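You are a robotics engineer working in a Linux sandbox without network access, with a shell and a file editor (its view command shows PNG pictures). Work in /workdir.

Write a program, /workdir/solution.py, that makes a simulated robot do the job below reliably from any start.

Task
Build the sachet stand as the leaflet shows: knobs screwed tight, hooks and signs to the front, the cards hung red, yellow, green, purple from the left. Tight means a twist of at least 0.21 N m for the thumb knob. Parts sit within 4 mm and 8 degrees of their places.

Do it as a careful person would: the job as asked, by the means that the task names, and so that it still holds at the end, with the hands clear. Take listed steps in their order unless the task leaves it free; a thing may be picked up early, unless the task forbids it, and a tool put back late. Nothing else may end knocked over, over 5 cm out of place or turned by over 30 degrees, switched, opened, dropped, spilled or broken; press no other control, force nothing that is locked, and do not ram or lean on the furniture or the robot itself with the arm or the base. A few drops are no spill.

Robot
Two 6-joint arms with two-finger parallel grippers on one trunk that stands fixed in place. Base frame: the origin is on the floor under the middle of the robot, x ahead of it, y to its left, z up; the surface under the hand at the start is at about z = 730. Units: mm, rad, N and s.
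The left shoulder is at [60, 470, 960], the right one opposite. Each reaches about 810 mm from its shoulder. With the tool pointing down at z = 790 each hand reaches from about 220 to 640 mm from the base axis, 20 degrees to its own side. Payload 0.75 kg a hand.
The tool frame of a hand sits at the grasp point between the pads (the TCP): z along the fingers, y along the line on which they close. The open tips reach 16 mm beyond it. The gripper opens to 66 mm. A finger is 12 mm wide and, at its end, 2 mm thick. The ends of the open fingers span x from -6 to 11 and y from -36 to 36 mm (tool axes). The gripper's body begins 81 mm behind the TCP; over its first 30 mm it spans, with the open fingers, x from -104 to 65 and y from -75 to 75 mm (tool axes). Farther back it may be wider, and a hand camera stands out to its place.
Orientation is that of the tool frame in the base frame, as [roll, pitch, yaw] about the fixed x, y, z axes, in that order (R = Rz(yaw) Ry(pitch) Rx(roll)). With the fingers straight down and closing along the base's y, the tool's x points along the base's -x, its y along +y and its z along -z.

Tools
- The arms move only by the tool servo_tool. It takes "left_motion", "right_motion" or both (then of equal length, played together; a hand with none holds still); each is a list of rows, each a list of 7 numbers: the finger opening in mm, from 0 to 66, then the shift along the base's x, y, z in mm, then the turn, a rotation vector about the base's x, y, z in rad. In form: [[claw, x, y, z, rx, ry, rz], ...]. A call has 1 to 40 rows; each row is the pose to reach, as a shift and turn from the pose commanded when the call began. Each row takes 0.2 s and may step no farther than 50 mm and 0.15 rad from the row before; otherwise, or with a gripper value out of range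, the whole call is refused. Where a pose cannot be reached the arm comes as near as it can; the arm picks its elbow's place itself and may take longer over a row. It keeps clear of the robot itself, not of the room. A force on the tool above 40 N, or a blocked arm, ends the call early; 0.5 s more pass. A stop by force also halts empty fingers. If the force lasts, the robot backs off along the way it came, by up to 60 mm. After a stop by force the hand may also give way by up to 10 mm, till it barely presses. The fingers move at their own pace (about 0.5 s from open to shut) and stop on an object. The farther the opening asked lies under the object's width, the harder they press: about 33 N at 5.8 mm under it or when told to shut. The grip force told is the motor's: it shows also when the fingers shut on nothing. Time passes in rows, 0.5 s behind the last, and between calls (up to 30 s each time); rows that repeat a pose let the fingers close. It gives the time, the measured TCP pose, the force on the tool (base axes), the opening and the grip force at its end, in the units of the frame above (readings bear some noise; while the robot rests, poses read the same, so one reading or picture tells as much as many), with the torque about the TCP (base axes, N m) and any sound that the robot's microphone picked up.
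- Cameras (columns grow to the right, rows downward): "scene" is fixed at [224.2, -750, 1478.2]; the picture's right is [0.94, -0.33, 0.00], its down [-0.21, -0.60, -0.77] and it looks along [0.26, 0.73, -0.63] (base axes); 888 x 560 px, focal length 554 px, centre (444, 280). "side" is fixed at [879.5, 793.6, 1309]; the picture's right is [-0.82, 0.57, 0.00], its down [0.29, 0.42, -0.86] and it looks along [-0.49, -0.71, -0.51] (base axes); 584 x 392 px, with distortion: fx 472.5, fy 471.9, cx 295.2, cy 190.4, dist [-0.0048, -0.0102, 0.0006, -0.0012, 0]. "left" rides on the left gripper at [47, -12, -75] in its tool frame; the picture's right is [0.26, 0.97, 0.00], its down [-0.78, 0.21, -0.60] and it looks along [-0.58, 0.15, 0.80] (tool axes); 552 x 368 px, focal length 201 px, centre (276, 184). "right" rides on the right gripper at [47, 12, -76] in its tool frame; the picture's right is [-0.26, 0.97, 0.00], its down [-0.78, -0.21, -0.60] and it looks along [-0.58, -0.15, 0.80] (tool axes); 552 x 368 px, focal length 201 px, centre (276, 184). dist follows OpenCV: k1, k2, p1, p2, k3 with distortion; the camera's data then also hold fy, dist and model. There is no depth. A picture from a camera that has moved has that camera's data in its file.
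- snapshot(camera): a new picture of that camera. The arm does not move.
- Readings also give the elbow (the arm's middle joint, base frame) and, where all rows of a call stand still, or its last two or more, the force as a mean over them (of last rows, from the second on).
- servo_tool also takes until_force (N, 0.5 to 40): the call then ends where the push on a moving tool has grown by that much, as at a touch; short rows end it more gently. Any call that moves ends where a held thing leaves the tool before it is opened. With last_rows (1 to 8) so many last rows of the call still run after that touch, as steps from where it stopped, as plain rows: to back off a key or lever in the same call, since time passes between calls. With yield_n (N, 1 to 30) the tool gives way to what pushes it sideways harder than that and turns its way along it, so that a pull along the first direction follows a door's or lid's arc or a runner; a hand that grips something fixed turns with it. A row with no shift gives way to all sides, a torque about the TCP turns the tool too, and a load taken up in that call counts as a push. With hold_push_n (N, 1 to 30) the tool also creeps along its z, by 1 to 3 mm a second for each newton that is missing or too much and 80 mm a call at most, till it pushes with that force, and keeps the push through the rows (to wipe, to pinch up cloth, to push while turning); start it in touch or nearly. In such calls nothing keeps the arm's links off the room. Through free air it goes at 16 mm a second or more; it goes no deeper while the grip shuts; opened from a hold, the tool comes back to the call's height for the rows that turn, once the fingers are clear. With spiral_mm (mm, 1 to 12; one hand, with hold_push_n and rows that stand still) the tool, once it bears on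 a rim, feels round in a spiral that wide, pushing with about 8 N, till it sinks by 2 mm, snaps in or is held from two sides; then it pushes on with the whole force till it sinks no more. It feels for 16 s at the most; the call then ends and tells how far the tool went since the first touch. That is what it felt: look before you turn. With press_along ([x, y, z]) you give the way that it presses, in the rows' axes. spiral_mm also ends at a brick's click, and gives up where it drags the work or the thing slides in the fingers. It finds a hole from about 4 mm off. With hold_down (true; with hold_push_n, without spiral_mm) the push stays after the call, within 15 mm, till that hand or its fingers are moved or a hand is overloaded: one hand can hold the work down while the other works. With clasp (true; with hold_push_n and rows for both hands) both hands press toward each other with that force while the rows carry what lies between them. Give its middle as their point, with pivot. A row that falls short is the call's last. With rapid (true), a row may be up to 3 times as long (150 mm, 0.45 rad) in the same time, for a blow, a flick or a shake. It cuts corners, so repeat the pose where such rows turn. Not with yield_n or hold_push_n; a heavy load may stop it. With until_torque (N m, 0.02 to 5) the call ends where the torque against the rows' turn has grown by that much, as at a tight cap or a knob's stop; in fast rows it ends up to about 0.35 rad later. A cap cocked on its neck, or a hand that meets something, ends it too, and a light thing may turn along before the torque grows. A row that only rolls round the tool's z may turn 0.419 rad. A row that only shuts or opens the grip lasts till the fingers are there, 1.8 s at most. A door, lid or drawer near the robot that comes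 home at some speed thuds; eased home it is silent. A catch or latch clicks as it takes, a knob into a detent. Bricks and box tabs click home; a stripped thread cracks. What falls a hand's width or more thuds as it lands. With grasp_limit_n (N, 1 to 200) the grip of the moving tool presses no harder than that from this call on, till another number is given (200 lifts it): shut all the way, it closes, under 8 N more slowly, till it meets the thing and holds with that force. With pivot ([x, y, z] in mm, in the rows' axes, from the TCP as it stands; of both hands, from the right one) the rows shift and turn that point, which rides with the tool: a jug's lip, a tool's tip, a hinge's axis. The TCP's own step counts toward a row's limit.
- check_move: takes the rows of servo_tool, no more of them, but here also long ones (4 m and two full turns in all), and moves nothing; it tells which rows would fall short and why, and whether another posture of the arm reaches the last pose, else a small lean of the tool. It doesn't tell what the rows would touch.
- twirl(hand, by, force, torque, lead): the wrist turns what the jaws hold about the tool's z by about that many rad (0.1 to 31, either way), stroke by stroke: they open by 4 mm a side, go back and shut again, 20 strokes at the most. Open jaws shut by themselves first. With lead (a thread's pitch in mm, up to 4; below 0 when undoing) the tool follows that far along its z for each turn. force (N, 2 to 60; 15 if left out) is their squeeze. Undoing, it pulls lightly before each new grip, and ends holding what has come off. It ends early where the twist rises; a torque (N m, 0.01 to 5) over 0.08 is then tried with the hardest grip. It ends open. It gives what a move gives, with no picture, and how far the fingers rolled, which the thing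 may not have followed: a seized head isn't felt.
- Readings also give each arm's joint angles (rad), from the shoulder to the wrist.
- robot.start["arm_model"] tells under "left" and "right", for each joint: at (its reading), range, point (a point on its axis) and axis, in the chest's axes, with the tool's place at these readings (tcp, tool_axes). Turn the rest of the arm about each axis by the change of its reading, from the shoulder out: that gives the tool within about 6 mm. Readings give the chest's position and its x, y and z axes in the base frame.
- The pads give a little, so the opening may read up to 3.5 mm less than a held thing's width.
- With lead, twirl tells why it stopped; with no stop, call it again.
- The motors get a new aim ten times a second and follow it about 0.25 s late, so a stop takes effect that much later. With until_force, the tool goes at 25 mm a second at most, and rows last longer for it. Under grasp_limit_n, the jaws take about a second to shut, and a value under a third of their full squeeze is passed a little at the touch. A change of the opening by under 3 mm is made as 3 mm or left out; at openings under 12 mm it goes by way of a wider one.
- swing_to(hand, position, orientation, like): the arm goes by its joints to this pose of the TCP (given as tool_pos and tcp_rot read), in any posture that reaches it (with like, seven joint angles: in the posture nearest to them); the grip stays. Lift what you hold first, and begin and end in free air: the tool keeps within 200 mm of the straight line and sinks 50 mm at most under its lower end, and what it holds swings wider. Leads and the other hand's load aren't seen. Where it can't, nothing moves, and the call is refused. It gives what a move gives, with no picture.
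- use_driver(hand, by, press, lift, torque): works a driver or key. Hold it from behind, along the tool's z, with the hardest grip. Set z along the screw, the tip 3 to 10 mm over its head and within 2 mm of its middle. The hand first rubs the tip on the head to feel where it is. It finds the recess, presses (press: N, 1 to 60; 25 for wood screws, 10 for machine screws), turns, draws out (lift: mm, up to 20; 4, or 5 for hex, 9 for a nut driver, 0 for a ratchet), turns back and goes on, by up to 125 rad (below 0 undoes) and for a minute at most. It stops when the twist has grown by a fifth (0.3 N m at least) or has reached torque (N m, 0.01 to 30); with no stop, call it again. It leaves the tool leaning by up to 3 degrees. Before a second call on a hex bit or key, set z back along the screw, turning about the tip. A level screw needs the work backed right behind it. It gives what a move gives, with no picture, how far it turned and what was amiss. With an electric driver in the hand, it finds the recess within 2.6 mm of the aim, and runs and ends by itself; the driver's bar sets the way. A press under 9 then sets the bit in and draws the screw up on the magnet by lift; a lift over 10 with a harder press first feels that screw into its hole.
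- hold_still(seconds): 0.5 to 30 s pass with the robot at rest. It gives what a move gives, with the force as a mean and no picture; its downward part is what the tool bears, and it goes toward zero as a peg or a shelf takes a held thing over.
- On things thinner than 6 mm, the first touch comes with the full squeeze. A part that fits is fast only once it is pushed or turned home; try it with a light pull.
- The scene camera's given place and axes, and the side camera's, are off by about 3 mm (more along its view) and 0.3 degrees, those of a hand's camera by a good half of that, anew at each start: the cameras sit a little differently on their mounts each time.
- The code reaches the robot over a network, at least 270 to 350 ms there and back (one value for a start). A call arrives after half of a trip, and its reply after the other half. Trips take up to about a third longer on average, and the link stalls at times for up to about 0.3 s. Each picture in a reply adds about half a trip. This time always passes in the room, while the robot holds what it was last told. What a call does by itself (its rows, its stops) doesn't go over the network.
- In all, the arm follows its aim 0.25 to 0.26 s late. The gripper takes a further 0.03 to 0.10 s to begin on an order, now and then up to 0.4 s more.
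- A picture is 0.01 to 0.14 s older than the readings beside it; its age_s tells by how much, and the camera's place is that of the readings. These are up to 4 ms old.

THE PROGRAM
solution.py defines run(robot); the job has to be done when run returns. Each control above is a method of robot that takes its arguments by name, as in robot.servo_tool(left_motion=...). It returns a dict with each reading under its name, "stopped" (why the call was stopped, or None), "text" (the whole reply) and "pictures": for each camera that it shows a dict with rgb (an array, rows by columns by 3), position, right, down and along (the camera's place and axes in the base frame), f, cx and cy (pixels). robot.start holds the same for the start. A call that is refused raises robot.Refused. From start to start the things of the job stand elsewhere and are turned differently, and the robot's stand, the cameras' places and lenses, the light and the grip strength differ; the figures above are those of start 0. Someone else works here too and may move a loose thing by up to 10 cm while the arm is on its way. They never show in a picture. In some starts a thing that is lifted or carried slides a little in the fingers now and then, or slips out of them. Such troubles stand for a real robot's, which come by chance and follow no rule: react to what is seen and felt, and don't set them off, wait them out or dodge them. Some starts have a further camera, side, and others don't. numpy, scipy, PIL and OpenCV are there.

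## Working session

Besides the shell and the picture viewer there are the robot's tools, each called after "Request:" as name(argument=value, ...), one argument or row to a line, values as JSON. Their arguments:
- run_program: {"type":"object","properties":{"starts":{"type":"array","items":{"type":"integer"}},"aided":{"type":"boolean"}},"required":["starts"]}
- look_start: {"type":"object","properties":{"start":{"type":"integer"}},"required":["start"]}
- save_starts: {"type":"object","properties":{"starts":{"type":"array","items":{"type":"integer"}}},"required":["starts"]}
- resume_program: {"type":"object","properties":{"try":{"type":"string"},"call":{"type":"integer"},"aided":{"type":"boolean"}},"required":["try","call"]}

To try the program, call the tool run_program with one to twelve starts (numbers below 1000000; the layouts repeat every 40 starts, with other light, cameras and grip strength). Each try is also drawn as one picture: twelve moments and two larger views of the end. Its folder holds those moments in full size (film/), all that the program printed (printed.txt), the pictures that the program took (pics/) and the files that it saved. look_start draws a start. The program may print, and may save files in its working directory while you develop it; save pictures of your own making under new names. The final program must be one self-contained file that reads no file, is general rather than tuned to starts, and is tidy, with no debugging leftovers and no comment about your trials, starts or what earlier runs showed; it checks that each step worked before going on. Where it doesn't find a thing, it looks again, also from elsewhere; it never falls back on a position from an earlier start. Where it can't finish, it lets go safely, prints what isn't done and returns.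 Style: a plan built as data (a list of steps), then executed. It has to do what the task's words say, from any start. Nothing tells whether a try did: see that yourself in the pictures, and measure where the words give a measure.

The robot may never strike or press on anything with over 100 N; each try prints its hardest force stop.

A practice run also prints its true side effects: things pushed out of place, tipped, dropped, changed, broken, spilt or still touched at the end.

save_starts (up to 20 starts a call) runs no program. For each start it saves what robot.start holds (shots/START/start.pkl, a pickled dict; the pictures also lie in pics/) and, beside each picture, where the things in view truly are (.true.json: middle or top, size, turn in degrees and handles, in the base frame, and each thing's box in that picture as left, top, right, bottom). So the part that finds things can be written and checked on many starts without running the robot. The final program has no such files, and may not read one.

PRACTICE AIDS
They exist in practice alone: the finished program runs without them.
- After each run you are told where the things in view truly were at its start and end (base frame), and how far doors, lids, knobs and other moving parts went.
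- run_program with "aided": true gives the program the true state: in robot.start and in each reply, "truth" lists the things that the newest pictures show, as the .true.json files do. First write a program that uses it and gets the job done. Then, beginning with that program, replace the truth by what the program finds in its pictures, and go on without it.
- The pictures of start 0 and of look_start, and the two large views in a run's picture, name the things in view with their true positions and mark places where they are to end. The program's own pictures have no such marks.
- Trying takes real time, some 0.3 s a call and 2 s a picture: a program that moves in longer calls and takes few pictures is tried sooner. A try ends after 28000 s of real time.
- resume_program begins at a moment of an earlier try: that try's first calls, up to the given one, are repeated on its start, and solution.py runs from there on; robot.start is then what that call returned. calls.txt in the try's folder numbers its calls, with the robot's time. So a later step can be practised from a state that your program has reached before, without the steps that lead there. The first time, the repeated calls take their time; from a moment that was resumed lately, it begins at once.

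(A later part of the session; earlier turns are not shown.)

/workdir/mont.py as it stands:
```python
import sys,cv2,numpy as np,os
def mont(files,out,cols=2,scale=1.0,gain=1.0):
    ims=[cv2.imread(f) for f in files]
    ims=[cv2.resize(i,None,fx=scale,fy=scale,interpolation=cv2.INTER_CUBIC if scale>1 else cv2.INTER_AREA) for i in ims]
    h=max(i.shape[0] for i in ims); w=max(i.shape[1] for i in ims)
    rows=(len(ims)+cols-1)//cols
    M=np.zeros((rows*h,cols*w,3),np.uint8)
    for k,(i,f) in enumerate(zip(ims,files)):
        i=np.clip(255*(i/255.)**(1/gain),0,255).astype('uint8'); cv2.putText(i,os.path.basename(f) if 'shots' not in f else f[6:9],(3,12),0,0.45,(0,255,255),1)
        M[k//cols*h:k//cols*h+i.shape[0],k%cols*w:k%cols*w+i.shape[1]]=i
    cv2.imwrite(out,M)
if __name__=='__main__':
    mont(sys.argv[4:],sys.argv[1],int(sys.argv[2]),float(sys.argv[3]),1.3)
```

```bash
cd /workdir && sed -n 106,232p runs/040_start25/log.txt | cut -c1-200; cat dev/hooks.py | cut -c1-200
```

```text
[137 303] == 4 stand the left post in its socket
[137 303]   way post 1 0.0 [('left', 9, 55, 'foot', -135)]
[139 313]   look left z2.5 p1:78/113 LT:91/247 h1:80/10 h2:91/57 h3:89/55 h4:85/53 k1:100/8 k2:86/22 bar:100/195 (0.2s)
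[139 313]   verify post 1 2.2 moved -0.6 -0.6 -0.0 est [558. 364. 851.] y-87 t0 truth d[3. 1. 0.] y-87 t0
[141 316]   look left z1.5 p1:82/119 LT:91/242 h2:87/64 h3:85/62 h4:82/57 k2:83/23 bar:100/227 (0.2s)
[144 322] took post 1 (558.2 369.7 837.9 | 179.6 -55.2 -86.8) gap 19.2 sq 33 F [-6. -2.  0.]
[148 330] lifted (557.4 369.2 900.2 | 178.7 -55.3 -86.0) gap 19.2 sq 33 F [-1. -0. -4.]
[150 334]   look left z1.3 p1:94/121 foot:97/102 (0.1s)
[151 334]   look scene z1.0 p1:87/24 foot:87/106 plate:100/16 p2:81/44 (0.1s)
[152 334]   look side z1.1 p1:73/16 foot:86/125 plate:100/13 p2:70/25 (0.1s)
[155 340]   look left z0.5 p1:94/121 foot:95/109 (0.1s)
[155 340] hover [-1.4 -1.0 4.8 | -1.5 2.4 0.2] sd 0.5 0.4 1.0 Fz -2
[156 347] feel_in [2.0 -1.6 -3.7 | -1.3 1.9 0.3] sd 1.2 0.9 1.4 Fz 8
[157 350] push_home [4.2 -0.4 -2.5 | -0.1 -1.2 0.5] sd 1.8 1.4 1.8 Fz 22
[158 352] lifted (336.9 107.9 889.2 | 178.7 -56.4 -85.3) gap 19.2 sq 33 F [-2.  1. -4.]
[159 352]   look left z3.3 p1:95/127 foot:90/98 p2:100/8 (0.1s)
[160 352]   look scene z0.9 p1:92/25 foot:89/105 plate:100/16 p2:87/44 (0.1s)
[161 352]   look side z0.9 p1:86/15 foot:89/119 plate:100/13 p2:82/18 (0.1s)
[165 359]   look left z0.6 p1:91/126 foot:94/103 p2:100/8 (0.1s)
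[169 365]   look left z0.6 p1:92/126 foot:94/102 p2:100/9 (0.1s)
[171 369] hover [-1.7 -1.5 6.3 | -0.9 2.5 1.4] sd 0.6 0.5 1.2 Fz -4
[172 375] feel_in [-0.9 -0.4 -4.5 | -0.3 2.2 1.6] sd 1.2 1.0 1.6 Fz 9
[173 379] push_home [7.4 -0.3 -4.8 | 0.1 -1.3 0.1] sd 1.7 1.4 1.9 Fz 22
[174 381] lifted (340.1 103.2 891.1 | -179.8 -61.5 -87.0) gap 19.2 sq 34 F [  5.  -1. -11.]
[175 381] SHIFTED post 1
[175 381]   look left z1.5 p1:96/133 foot:95/101 plate:92/13 p2:100/17 (0.1s)
[176 381]   look scene z0.7 p1:90/32 foot:87/107 plate:100/16 p2:84/44 (0.1s)
[177 381]   look side z0.6 p1:74/9 foot:88/123 plate:86/15 p2:64/14 (0.1s)
[181 388]   look left z0.6 p1:94/130 foot:95/95 plate:88/9 p2:100/26 (0.1s)
[185 394] SHIFTED post 1
[185 394]   look left z0.9 p1:92/129 foot:97/103 plate:100/7 p2:100/28 (0.1s)
[185 394] hover [-1.4 -2.1 4.3 | -2.4 2.3 -0.6] sd 0.7 0.9 3.7 Fz -2
[186 401] feel_in [-3.8 -1.5 -12.1 | -2.1 2.9 -0.3] sd 1.2 1.1 3.9 Fz 5
[187 404] push_home [-2.9 -1.6 -29.5 | -0.4 1.0 0.2] sd 1.8 1.6 4.1 Fz 7
[188 408] push_home [0.3 -0.5 -43.7 | -0.3 -0.1 0.4] sd 2.1 1.9 4.2 Fz 18
[190 409]   look left z1.3 p1:90/116 foot:92/143 plate:100/27 p2:100/6 (0.1s)
[193 414]   look left z2.2 p1:96/117 foot:94/211 plate:95/48 h4:100/25 (0.1s)
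[193 414]   verify post 1 4.0 moved 0.0 0.2 0.0 est [339. 104. 851.] y-87 t0 truth d[ 4.  0. -0.] y-86 t0
[193 414] seated post 1 0.0 0.1 -0.0 est [339. 104. 851.] y-87 t0 truth d[ 4.  0. -0.] y-86 t0
[193 414] == 5 lay the cross bar on the posts
[193 414]   way bar 2.3 [('left', 9, 24, 'foot', 0)]
[195 421]   look left z2.0 bar:99/440 LT:93/167 k1:85/7 (0.1s)
[195 421]   verify bar 8.4 moved 0.1 -0.0 0.0 est [506. 449. 749.] y-164 t16 truth d[ 3.  0. -0.] y-164 t16
[197 424]   look left z1.2 bar:98/496 LT:91/89 (0.1s)
[201 431] took bar (510.6 453.4 757.0 | -162.8 -26.1 -170.9) gap 33.2 sq 34 F [ 8.  0. -0.]
[202 433] lifted (508.4 454.1 778.9 | -162.8 -26.2 -171.0) gap 33.2 sq 33 F [15.  1. -5.]
[204 440]   look left z1.0 bar:81/464 foot:34/35 (0.1s)
[205 440]   look scene z2.2 bar:90/27 foot:89/63 p1:100/42 (0.1s)
[206 440]   look side z1.0 bar:77/26 foot:88/113 plate:93/15 p1:75/53 p2:75/43 (0.0s)
[210 447]   look left z0.5 bar:87/463 (0.1s)
[212 449]   look left z0.3 bar:82/465 (0.1s)
[212 449] hover [-0.3 -0.0 3.2 | 0.3 3.4 0.3] sd 1.1 1.2 1.9 Fz -2
[213 456] feel_in [-5.0 -2.5 -18.1 | -0.1 5.1 0.1] sd 1.4 1.4 2.2 Fz 2
[214 456]   look left z2.3 bar:81/466 foot:29/42 (0.1s)
[215 456]   look scene z1.6 bar:96/28 foot:89/65 (0.0s)
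[217 460]   look left z0.7 bar:85/462 foot:40/45 (0.1s)
[218 460]   look scene z1.3 bar:96/28 foot:88/65 p1:90/38 (0.1s)
[219 460]   look side z0.8 bar:65/27 foot:87/114 plate:86/15 p1:75/52 (0.0s)
[222 465]   look left z0.4 bar:75/462 foot:39/45 (0.1s)
[222 465] hover [-0.4 -0.5 4.6 | 0.1 4.0 0.0] sd 0.7 0.9 1.0 Fz 0
[223 472] feel_in [-0.4 -0.8 -12.7 | -0.6 5.2 -0.0] sd 0.9 1.1 1.2 Fz 3
[224 472] SHIFTED bar
[224 472]   look left z1.6 bar:86/453 foot:97/42 (0.1s)
[225 472]   look scene z0.6 bar:86/29 foot:89/63 (0.0s)
[226 477] push_home [0.6 1.3 -25.6 | 0.1 -0.1 0.0] sd 1.3 1.1 1.7 Fz 20
[227 477]   look left z2.3 bar:82/455 foot:60/88 (0.1s)
[231 482]   look left z1.5 bar:99/410 foot:63/188 plate:100/21 p1:62/16 (0.1s)
[231 482]   verify bar 8.0 moved 0.9 1.0 -0.4 est [347. -29. 945.] y-87 t0 truth d[5. 0. 0.] y-87 t0
[231 482] seated bar -0.9 0.3 -0.1 est [347. -29. 945.] y-87 t0 truth d[5. 0. 0.] y-87 t0
[231 482] == 6 set the right knob on its stud
[231 482]   way knob 1 15.1 [('left', 14, 0, 'post 1', 0), ('right', 52, 45, 'post 2', 0)]
[231 482]   way knob 2 17.0 [('left', 43, 18, 'post 1', 0), ('right', 52, 45, 'post 2', 0)]
[233 489]   look left z1.7 k1:99/87 LT:99/165 h1:84/46 h2:69/28 k2:98/67 (0.1s)
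[233 489]   verify knob 1 3.7 moved 0.5 0.1 -0.0 est [516. 209. 746.] y15 t0 truth d[3. 0. 0.] y83 t0
[235 492]   look left z0.7 k1:98/95 LT:97/127 k2:97/76 (0.1s)
[237 497] took knob 1 (518.2 209.1 757.0 | -179.7 0.4 -164.8) gap 26.8 sq 33 F [-10.   6.   0.]
[238 498] lifted (517.6 210.0 781.0 | -179.8 0.3 -164.9) gap 26.8 sq 33 F [-5.  2. -1.]
[240 503]   look left z1.5 k1:96/90 p1:90/10 foot:91/73 h4:93/43 bar:77/620 (0.1s)
[241 503]   look scene z1.4 p1:98/9 foot:82/77 plate:100/7 h4:92/26 bar:83/44 (0.1s)
[242 503]   look side z1.7 p1:76/47 foot:91/113 plate:86/15 h4:88/27 bar:80/87 (0.0s)
[244 507]   look left z0.8 k1:97/90 p1:88/13 foot:95/89 h4:96/38 bar:89/595 (0.1s)
[244 507] hover [-0.2 1.0 4.2 | -0.1 0.1 -0.1] sd 0.5 0.4 0.5 Fz -0
[245 514] feel_in [-0.7 -0.4 0.3 | -0.5 0.2 -0.0] sd 0.8 0.8 0.7 Fz 19
[246 516] lifted (338.8 104.6 995.3 | -178.5 -0.1 -175.7) gap 26.8 sq 33 F [ 2. -1.  0.]
[247 516]   look left z1.7 k1:92/90 p1:60/11 foot:90/89 h4:91/37 bar:82/609 (0.1s)
[248 516]   look scene z0.6 p1:100/11 foot:83/75 plate:100/7 h4:96/26 bar:80/44 (0.1s)
[249 516]   look side z0.9 p1:80/47 foot:86/113 plate:86/15 h4:88/27 bar:76/76 (0.1s)
[251 520]   look left z1.2 k1:97/90 p1:75/12 foot:92/86 h4:91/39 bar:86/602 (0.1s)
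[251 520] hover [-0.4 0.4 6.5 | 0.2 0.0 0.0] sd 0.5 0.4 0.4 Fz -5
[252 527] feel_in [-0.1 -0.7 -5.0 | 0.1 0.4 0.0] sd 0.9 0.9 0.9 Fz 16
[253 530] push_home [0.4 -2.0 -5.6 | -0.2 0.0 0.0] sd 1.0 1.0 1.0 Fz 16
[255 531]   look left z3.0 k1:99/90 p1:71/14 foot:93/91 h4:91/36 bar:84/600 (0.1s)
[258 536]   look left z2.8 k1:93/87 foot:89/51 p1:66/6 h3:86/45 h4:96/42 bar:84/605 (0.1s)
[258 536]   verify knob 1 3.3 moved -0.1 -1.1 0.5 est [338. 103. 967.] y5 t0 truth d[ 4.  1. -0.] y73 t0
[258 536] seated knob 1 -0.1 -0.8 0.4 est [338. 103. 967.] y5 t0 truth d[ 4.  1. -0.] y73 t0
[258 536]   way knob 1 4.3 [('right', 52, 45, 'post 2', 0)]
[262 554]   look right z3.9 k1:93/90 foot:94/141 plate:100/21 p1:93/16 h2:98/34 h3:92/34 bar:74/101 (0.1s)
[262 554]   verify knob 1 2.0 moved -0.3 2.2 0.3 est [338. 106. 968.] y5 t1 truth d[ 4. -2. -1.] y73 t0
[264 557]   look right z1.8 k1:76/93 foot:96/122 plate:100/28 h2:91/37 h3:85/41 bar:93/53 (0.2s)
[268 565] took knob 1 (334.5 101.0 975.2 | 178.9 -44.5 50.7) gap 26.8 sq 33 F [-0. -5.  0.]
[269 566] lifted (334.5 99.7 991.0 | 179.0 -43.9 50.2) gap 26.8 sq 33 F [ 1.  0. -4.]
[270 570]   <servo_tool> row 13 (right hand): the force on the tool passed its limit at 40 N (the readings are from after the stop)
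[270 570] !! set the right knob on its stud: the right arm was stopped: stopped in row 13 (right hand): the force on the tool passed its limit at 40 N (the readings are from after the stop); the comma
[274 575]   <servo_tool> row 5 (right hand): the force on the tool passed its limit at 60 N (the readings are from after the stop)
[274 575] !! set the right knob on its stud: the right arm was stopped: stopped in row 5 (right hand): the force on the tool passed its limit at 60 N (the readings are from after the stop); the comman
[278 581]   <servo_tool> row 10 (right hand): the force on the tool passed its limit at 40 N (the readings are from after the stop)
[278 581] !! set the right knob on its stud: the right arm was stopped: stopped in row 10 (right hand): the force on the tool passed its limit at 40 N (the readings are from after the stop); the comma
[283 586]   look right z4.2 k1:92/90 foot:13/110 plate:42/25 bar:19/128 (0.3s)
[284 586]   look scene z0.8 p2:76/13 foot:15/116 plate:8/16 bar:17/124 (0.3s)
[285 586]   look side z0.9 p2:57/35 foot:9/115 plate:49/15 bar:30/88 (0.1s)
[289 594]   look right z4.8 k1:94/94 p2:39/5 foot:14/96 plate:51/33 bar:17/121 (0.3s)
[293 600]   look right z0.5 k1:87/89 foot:18/93 plate:38/35 bar:19/123 (0.3s)
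[296 606] hover [-5.2 -6.3 2.9 | -0.0 0.7 1.5] sd 1.9 3.4 2.4 Fz -2
[297 612] feel_in [-7.6 -5.1 0.7 | 1.2 0.1 3.0] sd 2.0 3.5 2.5 Fz 14
[298 614] lifted (337.5 -151.4 981.0 | -178.9 -52.3 -40.5) gap 26.8 sq 33 F [ 0.  4. -3.]
[299 614]   look right z2.3 k1:96/94 p2:23/8 foot:18/121 plate:39/52 bar:17/107 (0.2s)
[300 614]   look scene z1.3 p2:10/10 foot:9/114 plate:14/16 bar:17/113 (0.1s)
[301 614]   look side z1.4 p2:41/33 foot:14/114 plate:27/15 bar:34/89 (0.1s)
[305 621]   look right z3.6 k1:93/91 p2:84/25 foot:13/117 plate:35/35 bar:19/96 (0.3s)
[309 627]   look right z1.3 k1:89/91 p2:72/22 foot:20/115 plate:42/31 bar:18/109 (0.3s)
[312 633] hover [1.2 -0.5 6.4 | 0.1 -0.2 0.2] sd 1.2 1.0 2.3 Fz -4
[313 640] feel_in [1.1 3.0 2.0 | 1.4 -1.0 0.8] sd 1.3 1.2 2.4 Fz 15
[314 642] lifted (344.9 -152.9 978.3 | -178.9 -55.6 -44.4) gap 26.8 sq 33 F [-1. -2. -6.]
[315 642]   look right z2.1 k1:98/93 p2:67/23 foot:22/107 plate:31/22 bar:18/112 (0.3s)
[316 642]   look scene z1.7 p2:20/20 foot:13/105 plate:9/16 bar:22/113 (0.1s)
[317 642]   look side z1.9 p2:15/43 foot:10/106 plate:38/15 bar:28/91 (0.1s)
[321 649]   look right z0.9 k1:96/92 p2:73/25 foot:15/103 plate:40/20 bar:14/116 (0.2s)
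# ======== dev hooks
import pickle,time,os,json,sys
np.set_printoptions(precision=2,suppress=True,linewidth=200)
CALLS=[0]; T0=time.time(); LOG=[]; CLOCK=[0]; TRUTH={}; SAVE=[True]
class Spy:
    def __init__(s,r): s._r=r; s.start=r.start; s.Refused=r.Refused; s._truth(r.start)
    def _truth(s,r):
        t2={}
        for t in r.get('truth') or []: t2.setdefault(t['name'],[]).append(t)
        TRUTH.update(t2)
    def __getattr__(s,n):
        def f(**k):
            CALLS[0]+=1; r=getattr(s._r,n)(**k); CLOCK[0]=r.get('clock',CLOCK[0]); s._truth(r)
            odd=[l for l in r['text'].split('\n') if not l.startswith(('left_','right_','left joints','right joints','clock','chest','taken','picture','truth','stops so far')) and l.strip()]
            if n!='snapshot' and (r['stopped'] or odd): say('  <%s> %s'%(n,(r['stopped'] or ' / '.join(odd)).replace('; the commanded pose is now the measured one','').replace('stopped in row','row')[
            return r
        return f
def say(*a): print('[%d %.0f]'%(CALLS[0],CLOCK[0]),*a,flush=True,**({'file':open('log.txt','a')} if SAVE[0] else {}))
def short(n): return n.replace(' card','').replace('left tray','LT').replace('right tray','RT').replace('hook ','h').replace('post ','p').replace('knob ','k')
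def overlay(E,pic,names,step=None,k=2,gain=1.3):
    im=np.clip(255*(pic.rgb[:,:,::-1]/255.)**(1/gain),0,255).astype('uint8'); im=cv2.resize(im,None,fx=k,fy=k,interpolation=cv2.INTER_CUBIC)
    eye=inv(E.pose(pic.name,step))
    for n in names:
        s=E.sighting(pic,n,step)
        for (u,v),o in zip(pic.project(apply(eye@E.pose(n,step),s.points)),s.outline):
            cv2.circle(im,(int(round(((u+.5)*k-.5)*16)),int(round(((v+.5)*k-.5)*16))),int(8*min(k,1.6)),(0,255,0) if o else (0,255,255),-1,cv2.LINE_AA,4)
    return im
def dump(cell,name,**extra):
    robot,cell.robot=cell.robot,None
    shapes={n:f.shape for n,f in cell.estimate.frames.items()}
    for f in cell.estimate.frames.values(): f.shape=bool(f.shape)
    frames=cell.estimate.frames; cell.estimate.frames={n:dict(f.__dict__) for n,f in frames.items()}
    d=dict(cell={k:v for k,v in cell.__dict__.items() if k not in('arms','estimate','views','errand')},P=cell.estimate.P.astype('f4' if 'data' in extra else 'f8'),frames=cell.estimate.frames,arms={h:{
    pickle.dump(d,open(name,'wb'))
    cell.estimate.frames=frames; cell.robot=robot
    for n,f in frames.items(): f.shape=shapes[n]
def load(name,robot=None,cls=None):
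    d=pickle.load(open(name,'rb')); cls=cls or globals().get('Job',Cell); c=cls.__new__(cls); c.__dict__.update(d['cell']); c.robot=robot; c.views=[]; c.errand=None; E=c.estimate=Estimate(); E.P=d['P'
    E.frames={n:Frame(**{**f,'shape':SHAPES[n] if f['shape'] else None}) for n,f in d['frames'].items()}; c.arms={}
    for h,v in d['arms'].items():
        a=c.arms[h]=Arm.__new__(Arm); a.__dict__.update(v); a.estimate=E; E.arms[a.tool]=a
    CALLS[0]=d['calls']; c.extra=d; return c
_look,_picture=Cell.look,Cell.picture
def picture_(s,camera,data):
    p=_picture(s,camera,data); p.data={k:v for k,v in data.items()}; p.call=CALLS[0]; return p
def look_(s,camera,names,picture=None,**k):
    picture=picture or s.snap(camera); t=time.process_time(); tag='%04d_%s'%(picture.call,camera)
    if SAVE[0]:
        os.makedirs('o',exist_ok=True)
        while os.path.exists(f'o/{tag}.pkl'): tag+='x'
        dump(s,f'o/{tag}.pkl',data={k:v for k,v in picture.data.items() if k!='rgb'},names=list(names),camera=camera,call=picture.call)
    fit=_look(s,camera,names,picture,**k)
    say('  look',camera,'z%.1f'%fit.surprise,' '.join('%s:%d/%d'%(short(n),100*fit.support[n],fit.counts[n]) for n in fit.counts if fit.counts[n]>4),'(%.1fs)'%(time.process_time()-t))
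    if SAVE[0]: cv2.imwrite(f'o/{tag}.jpg',overlay(s.estimate,picture,names,k=1.5),[1,80])
    return fit
Cell.look,Cell.picture=look_,picture_
def show(T): return '(%.1f %.1f %.1f | %.1f %.1f %.1f)'%(*T[:3,3],*Rotation.from_matrix(T[:3,:3]).as_euler('xyz',degrees=True))
def from_truth(cell):
    E=cell.estimate; T=TRUTH; put=lambda n,p,b,s: E.put(n,p,b,s,SHAPES[n])
    fl=lambda t,z=TABLE: flat(*t['centre'][:2],z,rad(t['yaw']))
    put('foot',None,fl(T['sachet stand foot'][0]),spread(1,.05,.1,.6))
    P=T['square post']; L=flat(*np.mean([p['centre'][:2] for p in P],0),TABLE,rad(P[0]['yaw']))
    put('left tray',None,L,spread(1,.05,.1,.6)); put('right tray',None,fl(T['spice header'][0]),spread(1,.05,.1,.6))
    for i,x in ((1,-35),(2,35)): put(f'post {i}','left tray',pose((x,0,8)),spread(.4,.5,.1,1))
    for i in range(4): put(f'hook {i+1}','left tray',pose((-30+48*i,-155,22),Rx(rad(3))),spread(.4,1.5,.4,2))
    for i,t in enumerate(T['thumb knob']): put(f'knob {i+1}','left tray',inv(L)@fl(t,TABLE+8),spread(1,.1,.1,2))
    t=T['cross bar'][0]; put('bar','left tray',inv(L)@fl(t,t['centre'][2]-7),spread(1,.5,.5,.6))
    put('plate','right tray',pose((0,-90,8)),spread(.4,1,.1,.5)); put('header','right tray',pose((0,0,8)),spread(.4,1,.1,.3))
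    for c,x in (('green',-96),('red',-32),('purple',32),('yellow',96)): put(c+' card','right tray',pose((x,125,8)),spread(.5,1,.1,1))
```

```bash
cd /workdir && ls runs/040_start25/ runs/040_start25/film | head -50; sed -n 268,280p runs/040_start25/calls.txt | cut -c1-260; python3 mont.py v/a.png 2 1 runs/040_start25/o/0264_right.jpg runs/040_start25/o/0283_right.jpg runs/040_start25/pics/256_* runs/040_start25/pics/248_scene.png runs/040_start25/pics/284_scene.png 2>&1 | tail -1
```

```text
runs/040_start25/:
calls.txt
film
film.png
log.txt
o
pics
printed.txt
s00.pkl
s01.pkl
s02.pkl
s03.pkl
s04.pkl
s05.pkl
solution.py

runs/040_start25/film:
00_0s.png
01_88s.png
02_191s.png
03_353s.png
04_504s.png
05_643s.png
06_836s.png
07_1003s.png
08_1123s.png
09_1202s.png
10_1294s.png
11_1354s.png
268 564.7 s servo_tool
269 566.5 s servo_tool
270 570.1 s servo_tool
271 571.1 s servo_tool
272 572.1 s servo_tool
273 573.2 s swing_to
274 575.1 s servo_tool
275 576.1 s servo_tool
276 577.2 s servo_tool
277 578.3 s swing_to
278 580.9 s servo_tool
279 581.9 s servo_tool
280 582.9 s servo_tool
```

```bash
cd /workdir && cat mont.py; ls runs/040_start25/pics | sed -n '95,125p' | tr '\n' ' '; python3 - <<'E'
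import cv2,numpy as np
d='runs/040_start25/'
a=[cv2.imread(d+'pics/248_scene.png'),cv2.imread(d+'pics/284_scene.png')]
a=[x[60:460,150:750] for x in a]
b=[cv2.resize(cv2.imread(d+'o/%s.jpg'%t),(600,400)) for t in ('0264_right','0283_right')]
cv2.imwrite('v/a.png',np.vstack([np.hstack(a),np.hstack(b)]))
E
```

```text
import sys,cv2,numpy as np,os
def mont(files,out,cols=2,scale=1.0,gain=1.0):
    ims=[cv2.imread(f) for f in files]
    ims=[cv2.resize(i,None,fx=scale,fy=scale,interpolation=cv2.INTER_CUBIC if scale>1 else cv2.INTER_AREA) for i in ims]
    h=max(i.shape[0] for i in ims); w=max(i.shape[1] for i in ims)
    rows=(len(ims)+cols-1)//cols
    M=np.zeros((rows*h,cols*w,3),np.uint8)
    for k,(i,f) in enumerate(zip(ims,files)):
        i=np.clip(255*(i/255.)**(1/gain),0,255).astype('uint8'); cv2.putText(i,os.path.basename(f) if 'shots' not in f else f[6:9],(3,12),0,0.45,(0,255,255),1)
        M[k//cols*h:k//cols*h+i.shape[0],k%cols*w:k%cols*w+i.shape[1]]=i
    cv2.imwrite(out,M)
if __name__=='__main__':
    mont(sys.argv[4:],sys.argv[1],int(sys.argv[2]),float(sys.argv[3]),1.3)
169_left.json 169_left.png 171_left.json 171_left.png 181_left.json 181_left.png 182_scene.json 182_scene.png 183_side.json 183_side.png 186_left.json 186_left.png 190_left.json 190_left.png 191_scene.json 191_scene.png 192_side.json 192_side.png 196_left.json 196_left.png 200_left.json 200_left.png 207_left.json 207_left.png 208_scene.json 208_scene.png 209_side.json 209_side.png 213_left.json 213_left.png 217_left.json [ WARN:0@0.006] global loadsave.cpp:275 findDecoder imread_('runs/040_start25/pics/248_scene.png'): can't open/read file: check file path/integrity
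[ WARN:0@0.006] global loadsave.cpp:275 findDecoder imread_('runs/040_start25/pics/284_scene.png'): can't open/read file: check file path/integrity
Traceback (most recent call last):
  File "<stdin>", line 4, in <module>
TypeError: 'NoneType' object is not subscriptable
```

View /workdir/v/a.png

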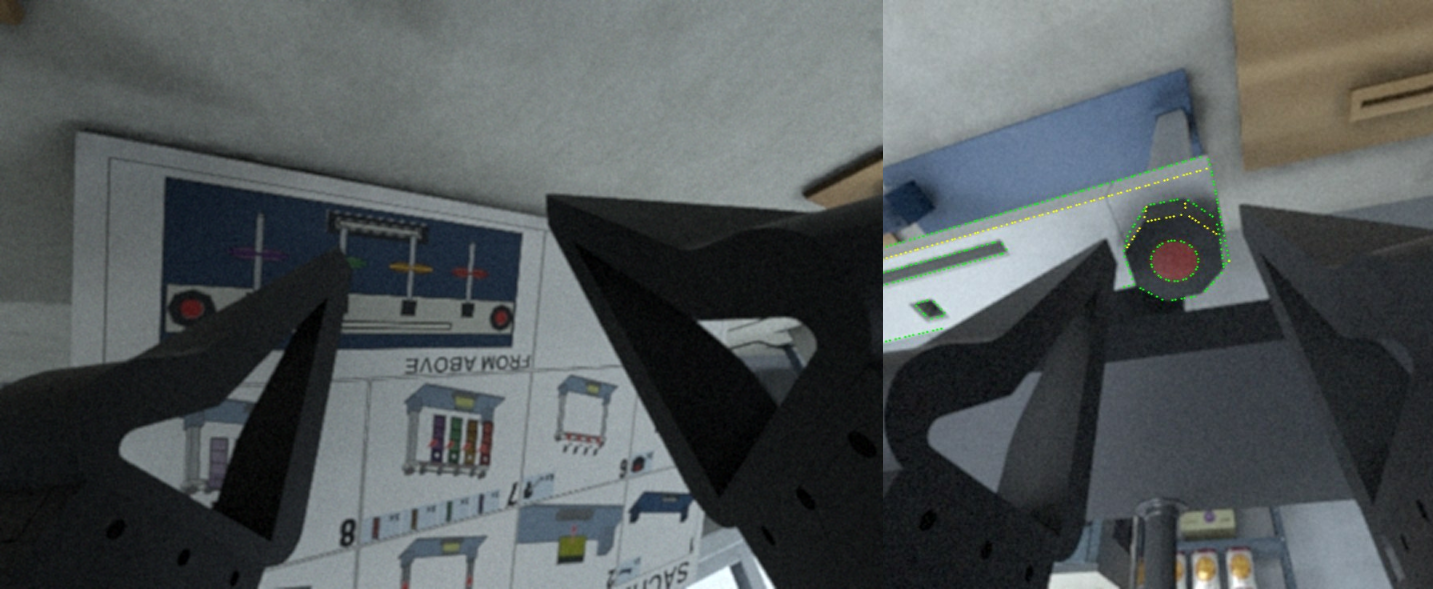

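```bash
cd /workdir && ls runs/040_start25/o | grep "^02[4-9].*jpg" | tr '\n' ' '; python3 - <<'E'
import cv2,numpy as np
d='runs/040_start25/'
a=[cv2.imread(d+'o/0248_scene.jpg'),cv2.imread(d+'o/0284_scene.jpg')]
a=[cv2.resize(x[90:690,225:1125],(660,440)) for x in a]
b=[cv2.resize(cv2.imread(d+'o/%s.jpg'%t),(660,440)) for t in ('0264_right','0283_right')]
cv2.imwrite('v/a.png',np.vstack([np.hstack(a),np.hstack(b)]))
E
```

```text
0240_left.jpg 0241_scene.jpg 0242_side.jpg 0244_left.jpg 0247_left.jpg 0248_scene.jpg 0249_side.jpg 0251_left.jpg 0255_left.jpg 0258_left.jpg 0262_right.jpg 0264_right.jpg 0283_right.jpg 0284_scene.jpg 0285_side.jpg 0289_right.jpg 0293_right.jpg 0299_right.jpg 
```

View /workdir/v/a.png

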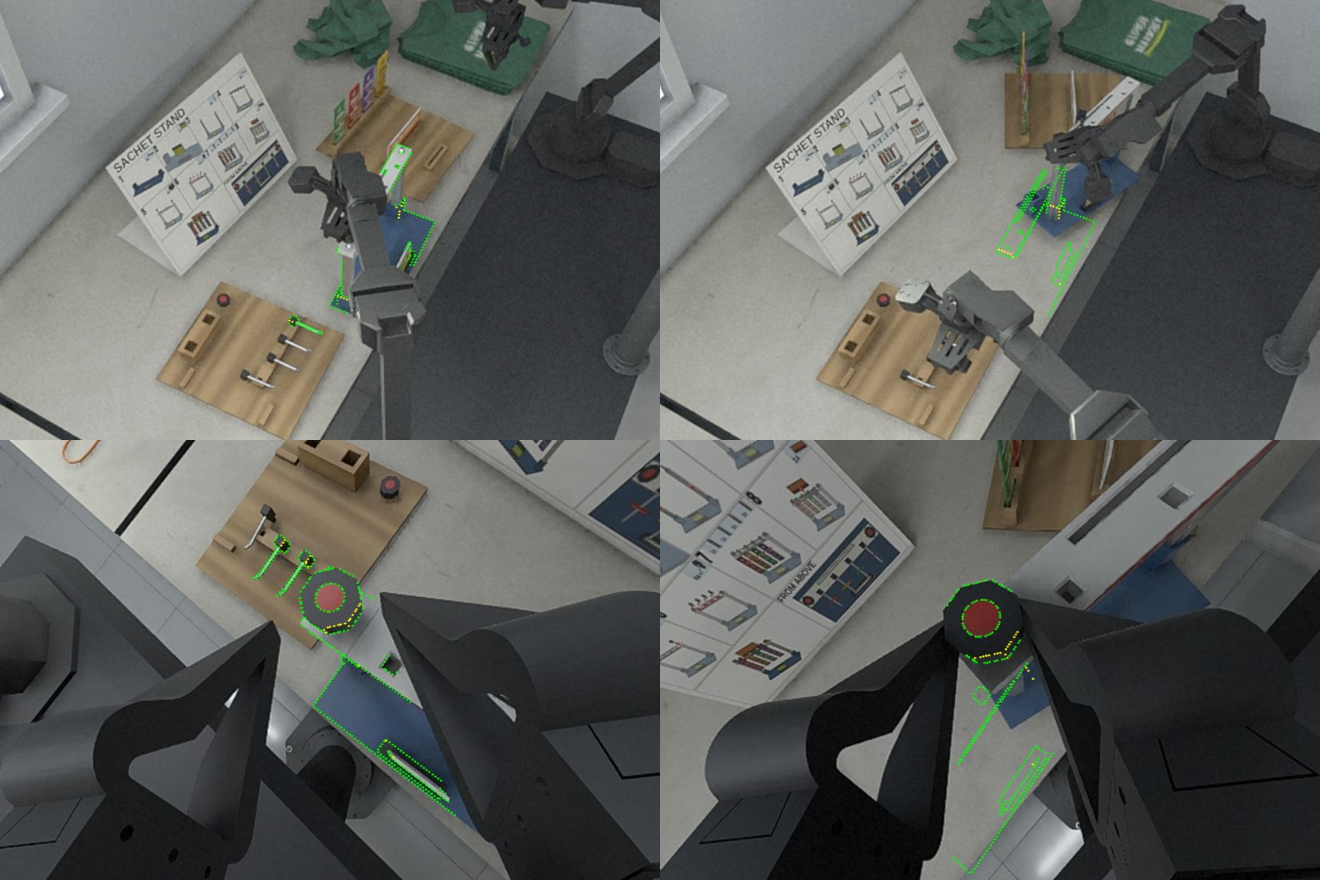

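```bash
cd /workdir && awk '{c=$1; gsub(/\[/,"",c); if (c+0>=905 && c+0<=1020) print}' runs/040_start1/log.txt | cut -c1-190
```

```text
[905 1781] SHIFTED hook 2
[905 1781]   look left z1.9 h2:88/111 bar:72/631 foot:85/174 p1:82/61 p2:84/33 h1:70/95 h4:76/124 k2:68/43 (0.4s)
[906 1781]   look scene z1.6 h2:100/15 bar:91/93 foot:87/33 p2:83/12 h1:82/40 h4:89/38 (0.1s)
[907 1781]   look side z1.6 h2:48/23 bar:57/66 foot:88/216 plate:84/19 p1:98/64 p2:100/25 h1:78/33 h3:52/34 h4:42/35 k1:61/34 k2:72/13 (0.3s)
[911 1789]   look left z1.4 h2:88/110 bar:76/603 foot:76/161 p1:95/47 p2:81/37 h1:67/43 h4:70/137 k2:71/44 (0.2s)
[915 1794]   look left z1.5 h2:87/110 bar:74/604 foot:77/161 p1:96/47 p2:91/37 h1:75/50 h4:72/135 k2:65/43 (0.2s)
[918 1800] hover [-1.0 -1.1 4.2 | -3.4 2.1 0.3] sd 0.9 0.7 0.9 Fz -3
[919 1806] feel_in [-1.0 -1.8 -5.3 | -3.6 2.2 0.7] sd 1.1 1.0 1.2 Fz 12
[920 1810] push_home [0.1 1.1 -4.7 | 0.5 -0.5 0.2] sd 1.6 1.6 1.7 Fz 25
[921 1812] lifted (348.8 89.1 996.2 | -179.7 9.0 175.9) gap 14.0 sq 26 F [ 3. -5. -5.]
[922 1812]   look left z2.8 h2:86/111 bar:80/636 foot:89/133 p1:92/25 p2:86/44 h1:64/98 h4:81/127 k2:78/50 (0.2s)
[923 1812]   look scene z1.8 h2:100/13 bar:84/93 foot:88/33 p2:66/12 h1:82/41 h4:68/38 (0.1s)
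[924 1812]   look side z1.5 h2:38/20 bar:71/63 foot:88/215 plate:73/19 p1:96/64 p2:100/25 h1:90/33 h3:70/34 h4:57/35 k1:68/34 k2:72/15 (0.2s)
[928 1819]   look left z1.7 h2:87/110 bar:78/602 foot:78/160 p1:86/30 p2:83/43 h1:73/52 h4:73/134 k2:72/42 (0.2s)
[932 1825]   look left z1.5 h2:86/110 bar:77/610 foot:79/154 p1:79/49 p2:92/38 h1:66/52 h4:72/134 k2:74/43 (0.2s)
[934 1829] hover [-0.8 -0.2 5.9 | -1.4 2.5 -0.1] sd 0.9 1.0 1.2 Fz 1
[935 1836] feel_in [-0.7 0.5 -12.4 | -1.8 3.1 0.3] sd 1.1 1.3 1.5 Fz 10
[936 1839] push_home [0.1 1.4 -12.3 | 0.1 -0.1 0.2] sd 1.5 1.6 1.8 Fz 19
[938 1840]   look left z2.6 h2:95/103 bar:82/586 foot:85/150 p1:100/24 p2:83/55 h1:50/14 h4:49/125 k2:58/33 (0.2s)
[941 1844]   look left z2.4 h2:92/104 foot:86/156 p2:93/37 h1:67/104 h4:84/105 k2:81/42 bar:73/632 (0.2s)
[941 1844]   verify hook 2 3.6 moved -0.5 0.3 -0.2 est [320.  90. 953.] y-94 t3 truth d[-1. -2.  1.] y-94 t4
[941 1844] seated hook 2 -0.2 -0.1 -0.0 est [320.  90. 953.] y-94 t3 truth d[-1. -2.  1.] y-94 t4
[941 1844] == 14 hang the red card
[941 1844]   way red card 2.9 [('right', 2, 32, 'hook 2', 0)]
[944 1856]   look right z2.0 red:75/40 RT:85/256 header:97/37 yellow:75/68 green:66/67 purple:75/44 (0.1s)
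[944 1856]   verify red card 1.7 moved -0.6 0.4 0.0 est [ 571. -273.  813.] y-92 t0 truth d[-2. -1.  0.] y-93 t0
[946 1858]   look right z1.8 red:81/43 RT:90/222 header:92/38 yellow:68/63 green:68/71 purple:94/61 (0.2s)
[949 1864] took red card (571.1 -265.1 885.7 | -179.9 -32.2 87.9) gap 1.4 sq 26 F [0. 1. 0.]
[952 1870] lifted (570.1 -265.8 939.7 | -179.6 -32.0 87.5) gap 1.4 sq 26 F [-13.  -2.  -6.]
[954 1879]   look right z2.1 h2:90/100 foot:92/56 p2:95/65 h4:78/106 k2:56/176 bar:72/460 (0.2s)
[955 1879]   look scene z2.2 red:45/6 h2:100/27 foot:81/236 plate:95/20 p2:81/11 h1:75/41 h3:100/42 h4:83/33 k2:77/23 bar:91/144 (0.1s)
[956 1879]   look side z5.3 red:48/47 h2:90/33 foot:87/216 plate:63/19 p2:75/12 h1:84/33 h3:51/35 h4:91/35 k2:72/20 bar:67/62 (0.1s)
[958 1883]   look right z1.1 h2:89/77 foot:86/55 p2:94/51 h4:87/65 k2:61/152 bar:72/342 (0.2s)
[960 1887]   look right z0.9 foot:89/16 p2:100/10 k2:63/129 bar:67/94 (0.2s)
[961 1887]   look scene z1.4 red:57/10 foot:86/221 plate:100/20 h1:83/37 h3:97/42 bar:86/124 (0.1s)
[962 1887]   look side z2.2 red:47/40 h2:91/23 foot:86/218 plate:66/19 p2:96/25 h1:78/33 h3:52/34 h4:88/35 k2:72/20 bar:62/61 (0.1s)
[963 1891] hung [-0.5 0.1 3.5 | 0.4 -0.5 -0.4] sd 0.6 1.5 1.6 Fz 2
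[966 1894]   look right z2.6 red:89/47 foot:83/124 plate:100/18 p2:90/11 h1:79/41 h2:70/44 h4:55/36 k2:66/93 bar:79/54 (0.3s)
[966 1894]   verify red card 2.1 moved -10.1 2.1 0.3 est [309.  91. 896.] y-95 t3 truth d[ 5. -3.  1.] y-93 t1
[966 1894] seated red card -0.3 -2.0 -0.0 est [309.  91. 896.] y-95 t3 truth d[ 5. -3.  1.] y-93 t1
[966 1894] == 15 hang the yellow card
[966 1894]   way yellow card 3.5 [('right', 9, 20, 'hook 4', 0)]
[968 1902]   look right z1.5 yellow:76/39 RT:97/353 header:98/85 purple:71/33 (0.1s)
[968 1902]   verify yellow card 1.1 moved -0.2 0.6 0.0 est [ 564. -401.  813.] y-92 t0 truth d[-2. -1.  0.] y-93 t0
[970 1905]   look right z1.2 yellow:75/46 RT:96/335 header:100/94 purple:63/39 (0.1s)
[972 1909] took yellow card (564.1 -417.0 886.8 | -179.9 -20.0 88.4) gap 1.4 sq 26 F [-4.  1.  0.]
[975 1915] lifted (563.5 -417.2 939.3 | -179.7 -19.9 88.4) gap 1.4 sq 26 F [ 7.  0. -1.]
[977 1926] SHIFTED yellow card
[977 1926]   look right z3.1 yellow:41/53 h4:80/178 foot:85/189 plate:100/14 red:14/57 h1:81/104 h3:54/50 k1:45/40 bar:61/562 (0.5s)
[978 1926]   look scene z3.3 yellow:42/5 h4:88/30 foot:78/230 plate:100/20 red:20/23 p1:93/33 p2:100/8 h1:80/37 h2:100/7 h3:97/42 k1:89/33 k2:80/22 bar:93/138 (0.3s)
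[979 1926]   look side z3.7 yellow:79/47 h4:88/35 foot:85/193 plate:78/19 red:13/51 p1:96/64 p2:8/12 h1:84/33 h2:100/31 h3:47/34 k1:55/34 k2:72/18 bar:76/53 (0.2s)
[981 1931]   look right z2.8 yellow:44/52 h4:86/153 foot:80/111 red:20/64 p2:89/29 h1:82/73 bar:68/481 (0.3s)
[984 1937]   look right z2.5 yellow:51/58 h4:70/98 foot:69/61 red:32/81 p2:84/25 h2:76/52 bar:71/335 (0.5s)
[985 1937]   look scene z1.3 yellow:45/7 foot:79/203 plate:100/20 p1:93/33 h3:95/42 k1:87/32 bar:85/93 (0.1s)
[986 1937]   look side z2.3 yellow:70/43 h4:95/24 foot:85/192 plate:66/19 red:28/24 p1:100/63 p2:91/12 h1:87/33 h2:94/17 h3:55/34 k1:64/36 k2:60/20 bar:71/54 (0.2s)
[987 1941] hung [0.5 -0.4 3.1 | 0.3 -0.6 0.1] sd 0.8 3.5 2.6 Fz 4
[990 1945]   look right z2.3 yellow:77/52 foot:78/147 plate:100/20 red:37/53 p2:80/25 h1:62/27 h2:82/41 h3:62/32 h4:40/89 bar:74/225 (0.4s)
[990 1945]   verify yellow card 1.3 moved -8.2 1.4 0.2 est [305.  29. 896.] y-92 t1 truth d[ 2. -1.  2.] y-92 t1
[990 1945] seated yellow card -0.7 -5.5 0.1 est [305.  29. 896.] y-92 t1 truth d[ 2. -1.  2.] y-92 t1
[990 1945] == 16 hang the green card
[990 1945]   way green card 2.7 [('right', 9, 20, 'hook 1', 0)]
[992 1950] SHIFTED green card
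[992 1950]   look right z1.3 green:96/38 RT:91/239 header:96/30 purple:81/54 p1:66/92 (0.2s)
[992 1950]   verify green card 2.4 moved -2.2 -1.2 -0.1 est [ 573. -209.  812.] y-95 t1 truth d[-0. -1.  1.] y-93 t0
[994 1953]   look right z1.5 green:77/46 RT:94/214 header:100/19 purple:94/58 p1:74/80 (0.1s)
[997 1959] took green card (573.5 -225.3 887.5 | -179.5 -19.4 85.4) gap 1.4 sq 26 F [2. 0. 0.]
[1001 1967] lifted (573.7 -225.6 937.2 | -179.0 -19.2 85.2) gap 1.4 sq 26 F [ 1.  0. -3.]
[1003 1976] SHIFTED green card
[1003 1976]   look right z4.7 green:52/48 h1:68/180 foot:83/232 plate:100/26 yellow:26/51 p1:61/28 h3:65/125 k1:53/120 bar:72/466 (0.7s)
[1004 1976]   look scene z4.2 green:23/10 h1:88/19 foot:78/194 plate:100/9 yellow:9/14 p1:96/33 h2:95/23 h3:100/37 h4:75/8 k1:83/32 k2:78/30 bar:91/136 (0.2s)
[1005 1976]   look side z3.2 green:69/51 h1:72/33 foot:88/217 plate:78/19 red:34/42 p1:95/63 p2:100/25 h2:93/32 h3:90/33 h4:97/35 k1:58/34 k2:65/20 bar:76/65 (0.2s)
[1007 1981]   look right z2.1 green:44/51 h1:69/152 foot:82/160 plate:95/41 red:0/13 yellow:23/61 h3:82/74 k1:63/76 bar:76/389 (0.3s)
[1009 1985]   look right z0.0 green:25/51 h1:24/85 foot:20/66 red:0/19 yellow:3/86 h4:27/77 bar:36/355 (0.7s)
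[1010 1985]   look scene z1.0 green:45/6 foot:54/181 plate:40/20 p1:16/34 h3:25/6 k1:21/31 bar:44/65 (0.2s)
[1011 1985]   look side z0.2 green:38/44 h1:48/30 foot:44/216 plate:68/19 red:14/35 p1:35/63 p2:41/27 h2:49/19 h3:37/34 h4:53/23 k1:24/34 k2:28/20 bar:26/64 (0.3s)
[1013 1991] hung [-3.1 -8.7 17.9 | 1.6 0.4 0.0] sd 1.3 1.5 2.2 Fz 13
[1016 1995]   look right z2.3 green:18/41 foot:72/131 plate:100/18 red:12/12 yellow:12/51 h1:68/88 h3:88/26 h4:67/62 bar:71/320 (0.4s)
[1016 1995]   verify green card -1.4 moved -0.0 0.1 -0.0 est [308. -34. 896.] y-94 t0 truth d[  23.  107. -154.] y13 t90
[1016 1995] !! hang the green card: the green card is not where it was
[1019 1998]   look scene z3.6 RT:97/317 LT:97/133 foot:86/192 plate:95/20 header:97/40 green:68/20 purple:85/35 p1:97/34 h1:95/7 h3:69/13 k1:84/32 bar:94/83 (0.2s)
[1020 1998]   look side z2.7 RT:96/271 LT:93/179 foot:82/216 plate:84/19 header:96/66 red:22/37 green:12/7 purple:85/65 p1:95/63 p2:92/26 h1:75/33 h2:93/32 h3:64/34 h4:60/35 k1:53/34 k2:61/2
```

```bash
cd /workdir && python3 - <<'E'
import cv2,numpy as np
d='runs/040_start1/'
b=[cv2.resize(cv2.imread(d+'o/%s.jpg'%t),(660,440)) for t in ('0958_right','0981_right','1003_right','1007_right','1009_right')]
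b.append(cv2.resize(cv2.imread(d+'o/1011_side.jpg')[50:450,150:750],(660,440)))
cv2.imwrite('v/a.png',np.vstack([np.hstack(b[i:i+2]) for i in (0,2,4)]))
E
```

```text
(no output)
```

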